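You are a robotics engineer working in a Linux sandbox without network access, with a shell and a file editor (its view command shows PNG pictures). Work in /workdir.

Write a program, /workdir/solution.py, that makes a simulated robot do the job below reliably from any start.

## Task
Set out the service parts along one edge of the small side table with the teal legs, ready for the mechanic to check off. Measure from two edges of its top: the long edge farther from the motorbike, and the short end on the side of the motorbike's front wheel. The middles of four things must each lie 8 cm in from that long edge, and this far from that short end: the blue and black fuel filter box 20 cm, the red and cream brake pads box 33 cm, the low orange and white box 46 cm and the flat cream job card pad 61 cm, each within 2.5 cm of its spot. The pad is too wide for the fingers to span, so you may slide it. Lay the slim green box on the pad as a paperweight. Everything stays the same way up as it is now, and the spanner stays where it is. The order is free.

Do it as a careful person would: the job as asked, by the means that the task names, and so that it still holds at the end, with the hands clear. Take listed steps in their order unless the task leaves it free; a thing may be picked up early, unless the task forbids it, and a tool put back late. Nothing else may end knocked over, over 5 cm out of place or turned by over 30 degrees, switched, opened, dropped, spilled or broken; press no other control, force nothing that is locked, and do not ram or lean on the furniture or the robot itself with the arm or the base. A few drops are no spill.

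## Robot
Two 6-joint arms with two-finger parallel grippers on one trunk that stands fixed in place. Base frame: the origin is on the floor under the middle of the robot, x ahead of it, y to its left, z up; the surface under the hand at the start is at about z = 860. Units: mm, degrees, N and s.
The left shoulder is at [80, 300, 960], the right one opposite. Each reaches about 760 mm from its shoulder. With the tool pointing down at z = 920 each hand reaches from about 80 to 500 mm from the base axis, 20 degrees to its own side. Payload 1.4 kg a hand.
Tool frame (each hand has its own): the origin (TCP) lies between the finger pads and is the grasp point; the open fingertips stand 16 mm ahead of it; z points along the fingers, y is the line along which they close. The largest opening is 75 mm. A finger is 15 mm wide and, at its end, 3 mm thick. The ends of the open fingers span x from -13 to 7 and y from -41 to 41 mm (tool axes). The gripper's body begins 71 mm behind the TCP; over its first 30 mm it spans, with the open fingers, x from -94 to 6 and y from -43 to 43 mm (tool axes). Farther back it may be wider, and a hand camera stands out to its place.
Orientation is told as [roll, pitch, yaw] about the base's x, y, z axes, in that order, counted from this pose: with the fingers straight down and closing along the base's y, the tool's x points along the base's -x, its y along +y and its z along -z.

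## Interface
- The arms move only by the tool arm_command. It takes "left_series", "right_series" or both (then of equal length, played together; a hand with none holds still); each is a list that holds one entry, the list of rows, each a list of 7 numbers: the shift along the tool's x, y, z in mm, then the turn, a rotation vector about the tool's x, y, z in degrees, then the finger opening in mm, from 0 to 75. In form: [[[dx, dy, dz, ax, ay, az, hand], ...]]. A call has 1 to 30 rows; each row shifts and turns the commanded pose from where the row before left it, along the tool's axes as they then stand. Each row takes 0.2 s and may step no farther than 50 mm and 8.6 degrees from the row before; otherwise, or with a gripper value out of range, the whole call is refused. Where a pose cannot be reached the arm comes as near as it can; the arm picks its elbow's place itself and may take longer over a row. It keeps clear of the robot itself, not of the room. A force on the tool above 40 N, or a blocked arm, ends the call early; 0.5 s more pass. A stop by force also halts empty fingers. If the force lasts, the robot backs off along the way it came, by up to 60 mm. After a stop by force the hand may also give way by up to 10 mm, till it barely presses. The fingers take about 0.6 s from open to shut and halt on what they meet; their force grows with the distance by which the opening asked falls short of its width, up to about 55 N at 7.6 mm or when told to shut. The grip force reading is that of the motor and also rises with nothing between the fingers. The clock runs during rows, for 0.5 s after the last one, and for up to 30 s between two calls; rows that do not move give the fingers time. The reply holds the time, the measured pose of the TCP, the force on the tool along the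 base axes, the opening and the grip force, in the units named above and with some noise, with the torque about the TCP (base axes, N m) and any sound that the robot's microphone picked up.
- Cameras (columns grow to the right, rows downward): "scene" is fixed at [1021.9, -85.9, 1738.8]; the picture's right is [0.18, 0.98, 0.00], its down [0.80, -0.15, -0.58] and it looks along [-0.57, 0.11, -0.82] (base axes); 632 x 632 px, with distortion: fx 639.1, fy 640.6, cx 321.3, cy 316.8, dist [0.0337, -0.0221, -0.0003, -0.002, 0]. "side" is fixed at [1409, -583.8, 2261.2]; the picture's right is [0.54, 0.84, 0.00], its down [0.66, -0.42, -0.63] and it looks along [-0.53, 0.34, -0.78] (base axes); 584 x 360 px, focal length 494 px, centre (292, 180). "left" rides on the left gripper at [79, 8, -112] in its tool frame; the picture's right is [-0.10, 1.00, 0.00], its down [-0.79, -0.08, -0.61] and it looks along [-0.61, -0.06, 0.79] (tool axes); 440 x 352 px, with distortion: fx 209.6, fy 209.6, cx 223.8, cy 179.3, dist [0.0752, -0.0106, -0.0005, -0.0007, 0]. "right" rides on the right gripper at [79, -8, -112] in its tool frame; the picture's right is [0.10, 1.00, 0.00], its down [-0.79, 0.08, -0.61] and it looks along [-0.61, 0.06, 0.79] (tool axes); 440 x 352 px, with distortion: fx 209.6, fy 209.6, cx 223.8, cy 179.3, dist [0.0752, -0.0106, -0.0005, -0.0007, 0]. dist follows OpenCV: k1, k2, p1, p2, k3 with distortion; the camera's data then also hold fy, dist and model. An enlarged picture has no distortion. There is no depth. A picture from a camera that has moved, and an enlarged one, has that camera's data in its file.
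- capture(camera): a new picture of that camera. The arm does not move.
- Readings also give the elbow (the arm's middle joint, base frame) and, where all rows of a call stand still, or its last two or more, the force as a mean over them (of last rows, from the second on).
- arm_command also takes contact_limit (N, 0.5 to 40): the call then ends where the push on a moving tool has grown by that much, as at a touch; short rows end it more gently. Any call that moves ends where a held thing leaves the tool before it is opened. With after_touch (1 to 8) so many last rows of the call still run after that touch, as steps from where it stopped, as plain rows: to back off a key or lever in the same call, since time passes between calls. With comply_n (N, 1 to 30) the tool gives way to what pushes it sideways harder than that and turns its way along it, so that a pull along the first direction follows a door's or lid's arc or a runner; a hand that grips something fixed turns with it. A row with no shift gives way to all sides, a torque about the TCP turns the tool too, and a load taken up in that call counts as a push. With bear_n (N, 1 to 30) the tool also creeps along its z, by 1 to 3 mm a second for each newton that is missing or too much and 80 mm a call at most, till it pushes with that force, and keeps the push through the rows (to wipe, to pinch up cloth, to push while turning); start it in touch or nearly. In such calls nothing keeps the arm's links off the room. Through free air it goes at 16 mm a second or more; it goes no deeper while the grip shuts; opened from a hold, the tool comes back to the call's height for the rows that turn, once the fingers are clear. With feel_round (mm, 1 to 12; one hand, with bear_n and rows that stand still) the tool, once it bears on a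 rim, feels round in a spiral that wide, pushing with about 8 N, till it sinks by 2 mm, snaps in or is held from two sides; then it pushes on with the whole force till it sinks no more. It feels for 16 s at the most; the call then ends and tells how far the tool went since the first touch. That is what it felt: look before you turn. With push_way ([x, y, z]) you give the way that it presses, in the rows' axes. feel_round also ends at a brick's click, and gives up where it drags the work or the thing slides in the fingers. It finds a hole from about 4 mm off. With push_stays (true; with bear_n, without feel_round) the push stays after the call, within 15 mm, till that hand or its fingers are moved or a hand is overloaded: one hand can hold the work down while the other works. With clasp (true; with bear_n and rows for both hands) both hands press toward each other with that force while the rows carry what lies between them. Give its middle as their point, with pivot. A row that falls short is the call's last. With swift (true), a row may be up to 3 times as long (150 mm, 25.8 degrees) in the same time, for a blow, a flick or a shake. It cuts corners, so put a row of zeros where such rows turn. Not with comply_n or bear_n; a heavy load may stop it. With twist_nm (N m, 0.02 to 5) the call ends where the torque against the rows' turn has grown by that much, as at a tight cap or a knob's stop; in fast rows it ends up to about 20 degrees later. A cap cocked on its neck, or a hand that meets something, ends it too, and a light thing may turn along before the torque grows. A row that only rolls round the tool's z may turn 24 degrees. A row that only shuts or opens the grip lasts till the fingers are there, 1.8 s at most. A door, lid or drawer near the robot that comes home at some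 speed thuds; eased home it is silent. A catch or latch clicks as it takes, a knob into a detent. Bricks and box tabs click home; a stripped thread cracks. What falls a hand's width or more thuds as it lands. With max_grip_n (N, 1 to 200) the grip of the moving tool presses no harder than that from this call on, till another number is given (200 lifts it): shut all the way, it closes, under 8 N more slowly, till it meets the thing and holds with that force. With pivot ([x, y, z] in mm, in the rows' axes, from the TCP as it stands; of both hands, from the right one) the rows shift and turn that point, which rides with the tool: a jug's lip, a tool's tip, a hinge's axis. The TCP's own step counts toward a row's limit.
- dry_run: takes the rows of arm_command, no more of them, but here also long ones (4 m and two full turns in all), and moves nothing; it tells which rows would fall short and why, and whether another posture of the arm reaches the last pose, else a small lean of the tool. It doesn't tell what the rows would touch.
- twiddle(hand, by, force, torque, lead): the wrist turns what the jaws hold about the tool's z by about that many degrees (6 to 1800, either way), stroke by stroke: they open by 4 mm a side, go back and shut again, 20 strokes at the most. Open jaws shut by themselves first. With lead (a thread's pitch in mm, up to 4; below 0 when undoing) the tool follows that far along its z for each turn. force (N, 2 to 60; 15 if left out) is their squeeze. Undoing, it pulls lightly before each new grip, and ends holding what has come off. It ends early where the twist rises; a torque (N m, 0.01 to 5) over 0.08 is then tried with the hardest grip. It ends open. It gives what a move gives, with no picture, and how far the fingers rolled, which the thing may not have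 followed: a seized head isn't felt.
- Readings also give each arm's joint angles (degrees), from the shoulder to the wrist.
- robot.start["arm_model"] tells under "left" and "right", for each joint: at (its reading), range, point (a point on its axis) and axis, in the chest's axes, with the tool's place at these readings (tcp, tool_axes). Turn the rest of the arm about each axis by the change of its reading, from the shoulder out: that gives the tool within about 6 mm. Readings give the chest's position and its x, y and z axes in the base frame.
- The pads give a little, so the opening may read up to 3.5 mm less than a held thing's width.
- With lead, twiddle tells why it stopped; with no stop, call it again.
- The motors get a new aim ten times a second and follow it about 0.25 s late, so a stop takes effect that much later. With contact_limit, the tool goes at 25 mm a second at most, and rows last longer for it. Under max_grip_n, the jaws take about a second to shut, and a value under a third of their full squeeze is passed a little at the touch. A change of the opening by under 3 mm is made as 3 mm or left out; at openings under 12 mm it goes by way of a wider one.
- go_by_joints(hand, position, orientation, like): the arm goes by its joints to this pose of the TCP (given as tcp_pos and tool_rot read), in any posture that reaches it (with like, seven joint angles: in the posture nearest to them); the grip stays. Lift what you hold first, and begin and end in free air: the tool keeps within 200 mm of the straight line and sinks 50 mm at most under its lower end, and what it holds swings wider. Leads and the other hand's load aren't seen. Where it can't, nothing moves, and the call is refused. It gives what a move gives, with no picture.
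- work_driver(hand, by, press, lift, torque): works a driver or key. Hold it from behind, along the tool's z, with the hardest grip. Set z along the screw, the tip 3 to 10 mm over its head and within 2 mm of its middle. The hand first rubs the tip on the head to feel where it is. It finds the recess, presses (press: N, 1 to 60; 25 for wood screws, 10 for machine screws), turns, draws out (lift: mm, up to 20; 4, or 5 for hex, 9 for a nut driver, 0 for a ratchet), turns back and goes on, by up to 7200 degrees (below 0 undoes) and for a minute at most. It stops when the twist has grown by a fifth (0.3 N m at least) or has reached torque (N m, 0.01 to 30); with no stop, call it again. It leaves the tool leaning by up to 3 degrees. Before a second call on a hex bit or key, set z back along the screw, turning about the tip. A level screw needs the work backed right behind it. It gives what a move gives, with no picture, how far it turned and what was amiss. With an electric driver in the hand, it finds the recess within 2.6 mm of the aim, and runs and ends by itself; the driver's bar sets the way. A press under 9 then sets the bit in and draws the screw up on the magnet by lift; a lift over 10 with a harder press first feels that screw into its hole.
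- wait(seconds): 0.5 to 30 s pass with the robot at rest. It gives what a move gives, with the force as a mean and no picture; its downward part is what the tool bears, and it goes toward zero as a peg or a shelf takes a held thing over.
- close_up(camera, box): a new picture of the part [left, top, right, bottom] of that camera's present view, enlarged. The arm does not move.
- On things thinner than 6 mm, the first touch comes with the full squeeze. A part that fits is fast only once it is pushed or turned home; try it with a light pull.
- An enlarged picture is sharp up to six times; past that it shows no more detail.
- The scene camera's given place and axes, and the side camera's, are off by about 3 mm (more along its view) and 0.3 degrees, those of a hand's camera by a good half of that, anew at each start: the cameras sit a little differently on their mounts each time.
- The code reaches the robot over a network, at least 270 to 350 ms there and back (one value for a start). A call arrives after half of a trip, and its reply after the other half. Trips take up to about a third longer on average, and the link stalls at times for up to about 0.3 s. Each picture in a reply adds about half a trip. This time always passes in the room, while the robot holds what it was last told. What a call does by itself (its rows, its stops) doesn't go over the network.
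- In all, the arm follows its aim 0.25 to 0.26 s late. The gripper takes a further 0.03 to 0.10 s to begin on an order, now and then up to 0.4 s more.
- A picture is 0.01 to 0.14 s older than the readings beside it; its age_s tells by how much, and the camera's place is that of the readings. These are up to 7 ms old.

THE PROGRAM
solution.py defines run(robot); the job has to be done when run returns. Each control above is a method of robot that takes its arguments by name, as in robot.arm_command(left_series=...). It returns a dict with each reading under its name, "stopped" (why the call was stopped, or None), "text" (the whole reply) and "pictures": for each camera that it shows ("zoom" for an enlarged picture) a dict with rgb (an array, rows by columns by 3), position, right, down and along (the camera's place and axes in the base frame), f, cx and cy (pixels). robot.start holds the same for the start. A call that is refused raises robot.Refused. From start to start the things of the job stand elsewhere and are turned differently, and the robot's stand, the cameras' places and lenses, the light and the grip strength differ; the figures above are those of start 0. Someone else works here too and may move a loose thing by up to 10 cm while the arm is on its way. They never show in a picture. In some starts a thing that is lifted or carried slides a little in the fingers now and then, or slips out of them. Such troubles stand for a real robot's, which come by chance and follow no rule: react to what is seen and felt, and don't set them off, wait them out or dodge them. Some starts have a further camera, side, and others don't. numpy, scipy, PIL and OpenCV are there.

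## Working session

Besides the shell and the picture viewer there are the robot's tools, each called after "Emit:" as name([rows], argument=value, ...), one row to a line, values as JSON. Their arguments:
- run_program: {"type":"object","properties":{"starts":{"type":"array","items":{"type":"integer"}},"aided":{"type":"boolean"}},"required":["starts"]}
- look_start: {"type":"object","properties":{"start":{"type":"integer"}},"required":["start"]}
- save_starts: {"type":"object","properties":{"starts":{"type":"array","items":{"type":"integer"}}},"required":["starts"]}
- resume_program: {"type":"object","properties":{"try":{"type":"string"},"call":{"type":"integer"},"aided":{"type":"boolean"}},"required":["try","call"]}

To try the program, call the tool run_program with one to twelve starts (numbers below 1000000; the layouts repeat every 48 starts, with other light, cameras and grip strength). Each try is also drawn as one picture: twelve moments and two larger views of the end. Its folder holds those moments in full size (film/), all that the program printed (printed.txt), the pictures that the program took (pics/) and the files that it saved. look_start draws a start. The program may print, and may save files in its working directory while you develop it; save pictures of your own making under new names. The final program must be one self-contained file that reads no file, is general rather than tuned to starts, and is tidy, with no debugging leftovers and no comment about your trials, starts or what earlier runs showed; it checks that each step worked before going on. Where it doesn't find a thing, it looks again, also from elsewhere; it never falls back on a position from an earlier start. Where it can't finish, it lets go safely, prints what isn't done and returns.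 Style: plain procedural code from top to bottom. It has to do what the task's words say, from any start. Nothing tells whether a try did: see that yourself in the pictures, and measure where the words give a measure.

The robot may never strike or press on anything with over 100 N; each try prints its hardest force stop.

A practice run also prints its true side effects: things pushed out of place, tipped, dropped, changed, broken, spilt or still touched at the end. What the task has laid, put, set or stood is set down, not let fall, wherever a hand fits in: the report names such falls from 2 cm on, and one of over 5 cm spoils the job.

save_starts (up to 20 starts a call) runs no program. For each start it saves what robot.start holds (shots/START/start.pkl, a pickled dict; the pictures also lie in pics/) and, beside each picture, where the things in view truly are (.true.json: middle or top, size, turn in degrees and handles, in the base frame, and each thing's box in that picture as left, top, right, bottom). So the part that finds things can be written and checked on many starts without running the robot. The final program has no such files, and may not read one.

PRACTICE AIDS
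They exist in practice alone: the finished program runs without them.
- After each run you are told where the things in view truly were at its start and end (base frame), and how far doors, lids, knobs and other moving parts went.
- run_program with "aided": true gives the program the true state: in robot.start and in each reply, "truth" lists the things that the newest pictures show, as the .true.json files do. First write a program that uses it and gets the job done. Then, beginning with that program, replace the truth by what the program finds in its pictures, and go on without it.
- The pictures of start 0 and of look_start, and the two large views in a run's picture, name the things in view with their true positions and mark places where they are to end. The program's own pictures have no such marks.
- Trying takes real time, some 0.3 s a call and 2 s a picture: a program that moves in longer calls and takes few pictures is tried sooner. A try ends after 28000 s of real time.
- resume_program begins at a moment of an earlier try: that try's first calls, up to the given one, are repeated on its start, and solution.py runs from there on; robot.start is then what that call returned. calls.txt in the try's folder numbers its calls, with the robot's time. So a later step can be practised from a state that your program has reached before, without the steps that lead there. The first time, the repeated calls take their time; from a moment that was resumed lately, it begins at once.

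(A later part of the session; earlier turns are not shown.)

Emit:
run_program(starts=[84,324279,372925,113404,836253,135462,655509,862312,171605,781629,488613,96093])

```text
start 84: the simulator could not run this start; take another

start 324279: the program ran to its end; ended at 374 s after 177 calls; force stops 0; side effects: none; picture: runs/023_start324279/film.png
truly, at the start (base frame, mm): job card pad middle [451.0, 15.0, 864.0], turned -90.0 degrees; side table top top [550.0, 50.0, 860.0], turned 90.0 degrees; jet kit box middle [619.0, 61.0, 875.0], turned -31.0 degrees; spark plug box middle [678.0, 234.0, 873.0], turned -23.0 degrees; fuel filter box middle [437.0, -98.0, 885.0], turned 0.0 degrees; brake pads box middle [582.0, -199.0, 902.0], turned -90.0 degrees; 12 mm spanner middle [710.0, 4.0, 863.0], turned -90.0 degrees
truly, at the end (base frame, mm): job card pad middle [422.0, 258.0, 864.0], turned -90.0 degrees; side table top top [550.0, 50.0, 860.0], turned 90.0 degrees; jet kit box middle [417.0, 108.0, 875.0], turned 0.0 degrees; spark plug box middle [419.0, 258.0, 882.0], turned 0.0 degrees; fuel filter box middle [416.0, -150.0, 885.0], turned 0.0 degrees; brake pads box middle [413.0, -16.0, 902.0], turned -88.0 degrees
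Trying again: the left arm stopped: stopped in row 5 (left hand): the held thing left the tool; the commanded pose is now the measured one
All parts are set out.

start 372925: the program ran to its end; ended at 385 s after 180 calls; force stops 0; side effects: none; picture: runs/023_start372925/film.png
truly, at the start (base frame, mm): job card pad middle [418.0, 201.0, 864.0], turned -90.0 degrees; side table top top [550.0, 50.0, 860.0], turned 90.0 degrees; jet kit box middle [544.0, 214.0, 875.0], turned -63.0 degrees; spark plug box middle [623.0, 318.0, 873.0], turned 81.0 degrees; fuel filter box middle [514.0, -29.0, 885.0], turned 0.0 degrees; brake pads box middle [605.0, -177.0, 902.0], turned -90.0 degrees; 12 mm spanner middle [710.0, 145.0, 863.0], turned -90.0 degrees
truly, at the end (base frame, mm): job card pad middle [410.0, 258.0, 864.0], turned -90.0 degrees; side table top top [550.0, 50.0, 860.0], turned 90.0 degrees; jet kit box middle [417.0, 102.0, 875.0], turned -1.0 degrees; spark plug box middle [410.0, 257.0, 882.0], turned 1.0 degrees; fuel filter box middle [416.0, -154.0, 885.0], turned 0.0 degrees; brake pads box middle [409.0, -21.0, 902.0], turned -178.0 degrees
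Trying again: the left arm stopped: stopped in row 8 (left hand): the held thing left the tool; the commanded pose is now the measured one
All parts are set out.

start 113404: the program ran to its end; ended at 323 s after 150 calls; force stops 0; side effects: none; picture: runs/023_start113404/film.png
truly, at the start (base frame, mm): job card pad middle [397.0, 9.0, 864.0], turned -90.0 degrees; side table top top [550.0, 50.0, 860.0], turned 90.0 degrees; jet kit box middle [529.0, 110.0, 875.0], turned 158.0 degrees; spark plug box middle [585.0, 356.0, 873.0], turned 1.0 degrees; fuel filter box middle [633.0, 15.0, 885.0], turned 0.0 degrees; brake pads box middle [532.0, -112.0, 902.0], turned -90.0 degrees; 12 mm spanner middle [710.0, 97.0, 863.0], turned -90.0 degrees
truly, at the end (base frame, mm): job card pad middle [413.0, 250.0, 864.0], turned -90.0 degrees; side table top top [550.0, 50.0, 860.0], turned 90.0 degrees; jet kit box middle [416.0, 105.0, 875.0], turned 179.0 degrees; spark plug box middle [414.0, 256.0, 882.0], turned 0.0 degrees; fuel filter box middle [419.0, -156.0, 885.0], turned 0.0 degrees; brake pads box middle [416.0, -24.0, 902.0], turned -90.0 degrees
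All parts are set out.

start 836253: the program ran to its end; ended at 493 s after 219 calls; force stops 0; side effects: none; picture: runs/023_start836253/film.png
truly, at the start (base frame, mm): job card pad middle [448.0, 132.0, 864.0], turned -90.0 degrees; side table top top [550.0, 50.0, 860.0], turned 90.0 degrees; jet kit box middle [556.0, 199.0, 875.0], turned -119.0 degrees; spark plug box middle [642.0, 331.0, 873.0], turned 141.0 degrees; fuel filter box middle [585.0, 15.0, 885.0], turned 0.0 degrees; brake pads box middle [547.0, -122.0, 902.0], turned -90.0 degrees; 12 mm spanner middle [710.0, 171.0, 863.0], turned -90.0 degrees
truly, at the end (base frame, mm): job card pad middle [414.0, 259.0, 864.0], turned -90.0 degrees; side table top top [550.0, 50.0, 860.0], turned 90.0 degrees; jet kit box middle [418.0, 107.0, 875.0], turned -174.0 degrees; spark plug box middle [417.0, 259.0, 882.0], turned 180.0 degrees; fuel filter box middle [408.0, -151.0, 885.0], turned -89.0 degrees; brake pads box middle [412.0, -21.0, 902.0], turned -179.0 degrees
Trying again: the green box is not where it was
Trying again: the left arm stopped: stopped in row 6 (left hand): the held thing left the tool; the commanded pose is now the measured one
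All parts are set out.

start 135462: the program ran to its end; ended at 360 s after 164 calls; force stops 0; side effects: none; picture: runs/023_start135462/film.png
truly, at the start (base frame, mm): job card pad middle [408.0, 86.0, 864.0], turned -90.0 degrees; side table top top [550.0, 50.0, 860.0], turned 90.0 degrees; jet kit box middle [585.0, 41.0, 875.0], turned 60.0 degrees; spark plug box middle [668.0, 193.0, 873.0], turned -88.0 degrees; fuel filter box middle [633.0, -101.0, 885.0], turned 0.0 degrees; brake pads box middle [504.0, -139.0, 902.0], turned -90.0 degrees; 12 mm spanner middle [710.0, -24.0, 863.0], turned -90.0 degrees
truly, at the end (base frame, mm): job card pad middle [415.0, 261.0, 864.0], turned -90.0 degrees; side table top top [550.0, 50.0, 860.0], turned 90.0 degrees; jet kit box middle [416.0, 115.0, 875.0], turned 1.0 degrees; spark plug box middle [426.0, 255.0, 882.0], turned -45.0 degrees; fuel filter box middle [417.0, -152.0, 885.0], turned 89.0 degrees; brake pads box middle [417.0, -19.0, 902.0], turned -90.0 degrees
All parts are set out.

start 655509: the program ran to its end; ended at 391 s after 185 calls; force stops 0; side effects: none; picture: runs/023_start655509/film.png
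truly, at the start (base frame, mm): job card pad middle [397.0, 83.0, 864.0], turned -90.0 degrees; side table top top [500.0, 0.0, 860.0], turned 90.0 degrees; jet kit box middle [502.0, 241.0, 875.0], turned -175.0 degrees; spark plug box middle [663.0, 273.0, 873.0], turned -9.0 degrees; fuel filter box middle [581.0, 112.0, 885.0], turned 0.0 degrees; brake pads box middle [610.0, -131.0, 902.0], turned -90.0 degrees; 12 mm spanner middle [660.0, 136.0, 863.0], turned -90.0 degrees
truly, at the end (base frame, mm): job card pad middle [368.0, 212.0, 864.0], turned -90.0 degrees; side table top top [500.0, 0.0, 860.0], turned 90.0 degrees; jet kit box middle [364.0, 60.0, 875.0], turned -174.0 degrees; spark plug box middle [367.0, 211.0, 882.0], turned -1.0 degrees; fuel filter box middle [364.0, -199.0, 885.0], turned -90.0 degrees; brake pads box middle [364.0, -68.0, 902.0], turned -177.0 degrees
All parts are set out.

start 862312: the program ran to its end; ended at 353 s after 175 calls; force stops 0; side effects: none; picture: runs/023_start862312/film.png
truly, at the start (base frame, mm): job card pad middle [374.0, -139.0, 864.0], turned -90.0 degrees; side table top top [550.0, 50.0, 860.0], turned 90.0 degrees; jet kit box middle [605.0, -21.0, 875.0], turned -36.0 degrees; spark plug box middle [572.0, 88.0, 873.0], turned 59.0 degrees; fuel filter box middle [486.0, -178.0, 885.0], turned 0.0 degrees; brake pads box middle [621.0, -295.0, 902.0], turned -90.0 degrees; 12 mm spanner middle [710.0, -124.0, 863.0], turned -90.0 degrees
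truly, at the end (base frame, mm): job card pad middle [417.0, 260.0, 864.0], turned -92.0 degrees; side table top top [550.0, 50.0, 860.0], turned 90.0 degrees; jet kit box middle [416.0, 106.0, 875.0], turned 0.0 degrees; spark plug box middle [416.0, 260.0, 882.0], turned 61.0 degrees; fuel filter box middle [415.0, -154.0, 885.0], turned 0.0 degrees; brake pads box middle [412.0, -23.0, 902.0], turned -176.0 degrees
All parts are set out.

start 171605: the program ran to its end; ended at 391 s after 186 calls; force stops 0; side effects: none; picture: runs/023_start171605/film.png
truly, at the start (base frame, mm): job card pad middle [408.0, -26.0, 864.0], turned -90.0 degrees; side table top top [550.0, 150.0, 860.0], turned 90.0 degrees; jet kit box middle [491.0, 110.0, 875.0], turned -174.0 degrees; spark plug box middle [630.0, 279.0, 873.0], turned 145.0 degrees; fuel filter box middle [650.0, -187.0, 885.0], turned 0.0 degrees; brake pads box middle [607.0, -94.0, 902.0], turned -90.0 degrees; 12 mm spanner middle [710.0, -19.0, 863.0], turned -90.0 degrees
truly, at the end (base frame, mm): job card pad middle [419.0, 355.0, 864.0], turned -90.0 degrees; side table top top [550.0, 150.0, 860.0], turned 90.0 degrees; jet kit box middle [417.0, 204.0, 875.0], turned 180.0 degrees; spark plug box middle [417.0, 355.0, 882.0], turned 179.0 degrees; fuel filter box middle [421.0, -52.0, 885.0], turned -1.0 degrees; brake pads box middle [415.0, 72.0, 902.0], turned -2.0 degrees
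Trying again: the hand can't get down round the brake pads box
All parts are set out.

start 781629: the program ran to its end; ended at 385 s after 190 calls; force stops 0; side effects: none; picture: runs/023_start781629/film.png
truly, at the start (base frame, mm): job card pad middle [448.0, 132.0, 864.0], turned -90.0 degrees; side table top top [550.0, 50.0, 860.0], turned 90.0 degrees; jet kit box middle [556.0, 199.0, 875.0], turned -119.0 degrees; spark plug box middle [642.0, 331.0, 873.0], turned 141.0 degrees; fuel filter box middle [585.0, 15.0, 885.0], turned 0.0 degrees; brake pads box middle [547.0, -122.0, 902.0], turned -90.0 degrees; 12 mm spanner middle [710.0, 171.0, 863.0], turned -90.0 degrees
truly, at the end (base frame, mm): job card pad middle [417.0, 257.0, 864.0], turned -93.0 degrees; side table top top [550.0, 50.0, 860.0], turned 90.0 degrees; jet kit box middle [416.0, 110.0, 875.0], turned -173.0 degrees; spark plug box middle [417.0, 254.0, 882.0], turned 179.0 degrees; fuel filter box middle [418.0, -150.0, 885.0], turned -89.0 degrees; brake pads box middle [406.0, -19.0, 902.0], turned -177.0 degrees
Trying again: the job card pad is not where it was
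All parts are set out.

start 488613: the program ran to its end; ended at 380 s after 192 calls; force stops 0; side effects: none; picture: runs/023_start488613/film.png
truly, at the start (base frame, mm): job card pad middle [397.0, 83.0, 864.0], turned -90.0 degrees; side table top top [500.0, 0.0, 860.0], turned 90.0 degrees; jet kit box middle [502.0, 241.0, 875.0], turned -175.0 degrees; spark plug box middle [663.0, 273.0, 873.0], turned -9.0 degrees; fuel filter box middle [581.0, 112.0, 885.0], turned 0.0 degrees; brake pads box middle [610.0, -131.0, 902.0], turned -90.0 degrees; 12 mm spanner middle [660.0, 136.0, 863.0], turned -90.0 degrees
truly, at the end (base frame, mm): job card pad middle [366.0, 212.0, 864.0], turned -88.0 degrees; side table top top [500.0, 0.0, 860.0], turned 90.0 degrees; jet kit box middle [365.0, 62.0, 875.0], turned -175.0 degrees; spark plug box middle [367.0, 210.0, 882.0], turned -1.0 degrees; fuel filter box middle [369.0, -201.0, 885.0], turned -89.0 degrees; brake pads box middle [371.0, -71.0, 902.0], turned -179.0 degrees
Trying again: the job card pad is not where it was
All parts are set out.

start 96093: the program ran to its end; ended at 333 s after 158 calls; force stops 0; side effects: none; picture: runs/023_start96093/film.png
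truly, at the start (base frame, mm): job card pad middle [448.0, 132.0, 864.0], turned -90.0 degrees; side table top top [550.0, 50.0, 860.0], turned 90.0 degrees; jet kit box middle [556.0, 199.0, 875.0], turned -119.0 degrees; spark plug box middle [642.0, 331.0, 873.0], turned 141.0 degrees; fuel filter box middle [585.0, 15.0, 885.0], turned 0.0 degrees; brake pads box middle [547.0, -122.0, 902.0], turned -90.0 degrees; 12 mm spanner middle [710.0, 171.0, 863.0], turned -90.0 degrees
truly, at the end (base frame, mm): job card pad middle [410.0, 263.0, 864.0], turned -90.0 degrees; side table top top [550.0, 50.0, 860.0], turned 90.0 degrees; jet kit box middle [413.0, 117.0, 875.0], turned -174.0 degrees; spark plug box middle [411.0, 262.0, 882.0], turned 179.0 degrees; fuel filter box middle [414.0, -146.0, 885.0], turned 1.0 degrees; brake pads box middle [409.0, -16.0, 902.0], turned -91.0 degrees
All parts are set out.
```

```bash
cd /workdir; cat > /tmp/chk2.py <<'E'
import numpy as np
D={324279:((550,50),(422,258),(417,108),(419,258),(416,-150),(413,-16)),
372925:((550,50),(410,258),(417,102),(410,257),(416,-154),(409,-21)),
113404:((550,50),(413,250),(416,105),(414,256),(419,-156),(416,-24)),
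836253:((550,50),(414,259),(418,107),(417,259),(408,-151),(412,-21)),
135462:((550,50),(415,261),(416,115),(426,255),(417,-152),(417,-19)),
655509:((500,0),(368,212),(364,60),(367,211),(364,-199),(364,-68)),
862312:((550,50),(417,260),(416,106),(416,260),(415,-154),(412,-23)),
171605:((550,150),(419,355),(417,204),(417,355),(421,-52),(415,72)),
781629:((550,50),(417,257),(416,110),(417,254),(418,-150),(406,-19)),
488613:((500,0),(366,212),(365,62),(367,210),(369,-201),(371,-71)),
96093:((550,50),(410,263),(413,117),(411,262),(414,-146),(409,-16))}
for k,(t,pad,jet,g,fuel,brake) in D.items():
    t=np.array(t); e=lambda p,dy: round(float(np.linalg.norm(np.array(p)-t-[-130,dy])),1)
    print(k,'pad',e(pad,210),'jet',e(jet,60),'fuel',e(fuel,-200),'brake',e(brake,-70),'green from pad middle',round(float(np.linalg.norm(np.subtract(g,pad))),1))
E
python3 /tmp/chk2.py; cmp solution.py runs/023_start96093/solution.py && echo same file; grep -c . runs/023_start836253/calls.txt; grep -n -i -E "left the tool|thud" runs/023_start{324279,372925,836253}/calls.txt | cut -c1-260; grep -il thud runs/02[23]_*/calls.txt
```

```text
324279 pad 2.8 jet 3.6 fuel 4.0 brake 8.1 green from pad middle 3.0
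372925 pad 10.2 jet 8.5 fuel 5.7 brake 11.0 green from pad middle 1.0
113404 pad 12.2 jet 6.4 fuel 6.1 brake 5.7 green from pad middle 6.1
836253 pad 6.1 jet 3.6 fuel 12.0 brake 8.1 green from pad middle 3.0
135462 pad 5.1 jet 6.4 fuel 3.6 brake 3.2 green from pad middle 12.5
655509 pad 2.8 jet 6.0 fuel 6.1 brake 6.3 green from pad middle 1.4
862312 pad 3.0 jet 5.7 fuel 6.4 brake 8.5 green from pad middle 1.0
171605 pad 5.1 jet 6.7 fuel 2.2 brake 9.4 green from pad middle 2.0
781629 pad 4.2 jet 4.0 fuel 2.0 brake 14.0 green from pad middle 3.0
488613 pad 4.5 jet 5.4 fuel 1.4 brake 1.4 green from pad middle 2.2
96093 pad 10.4 jet 9.9 fuel 7.2 brake 11.7 green from pad middle 1.4
same file
219
```

View /workdir/runs/023_start836253/film.png

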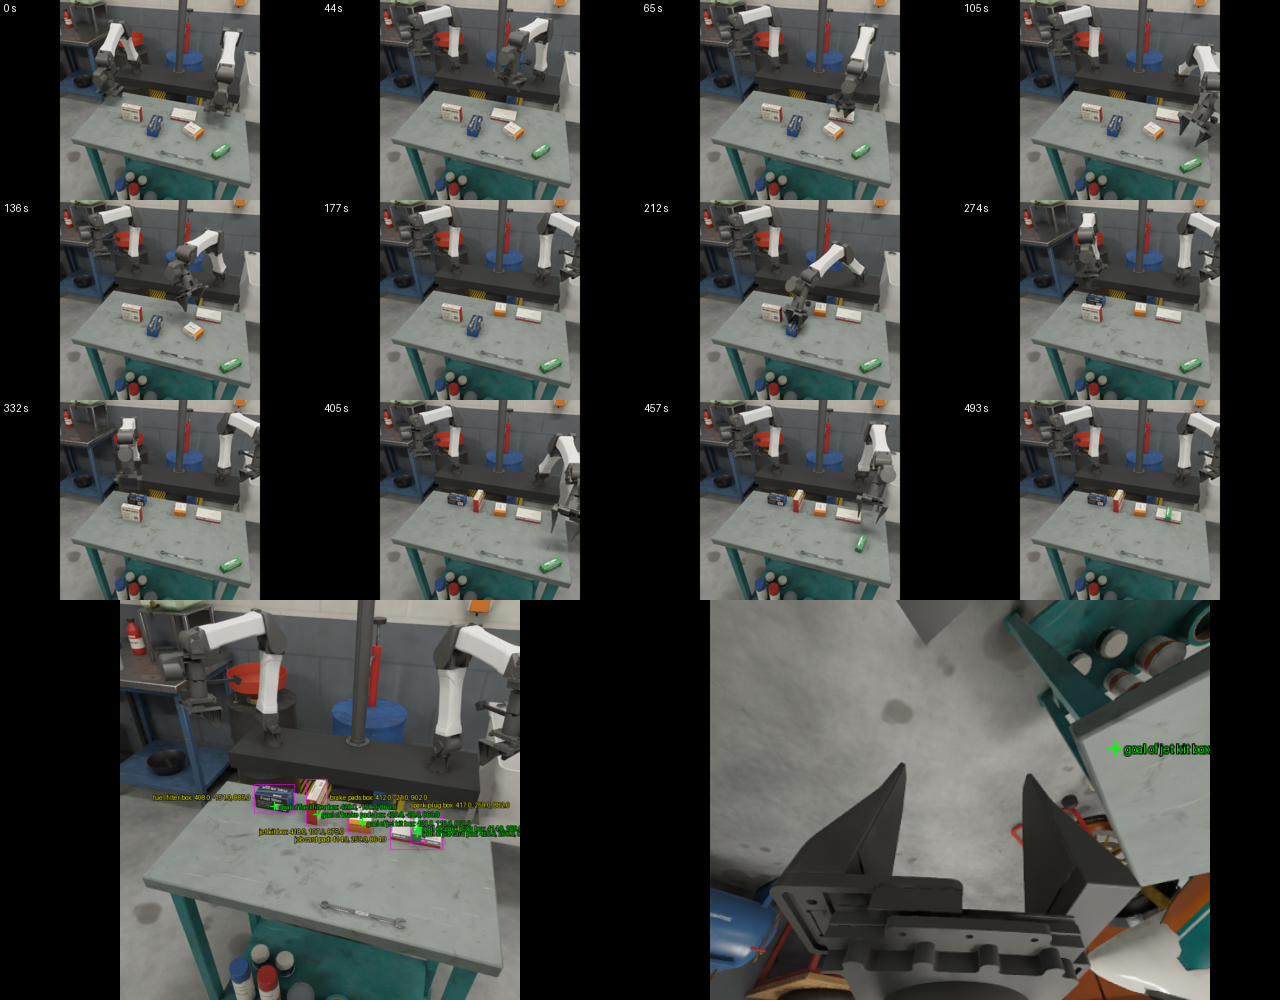

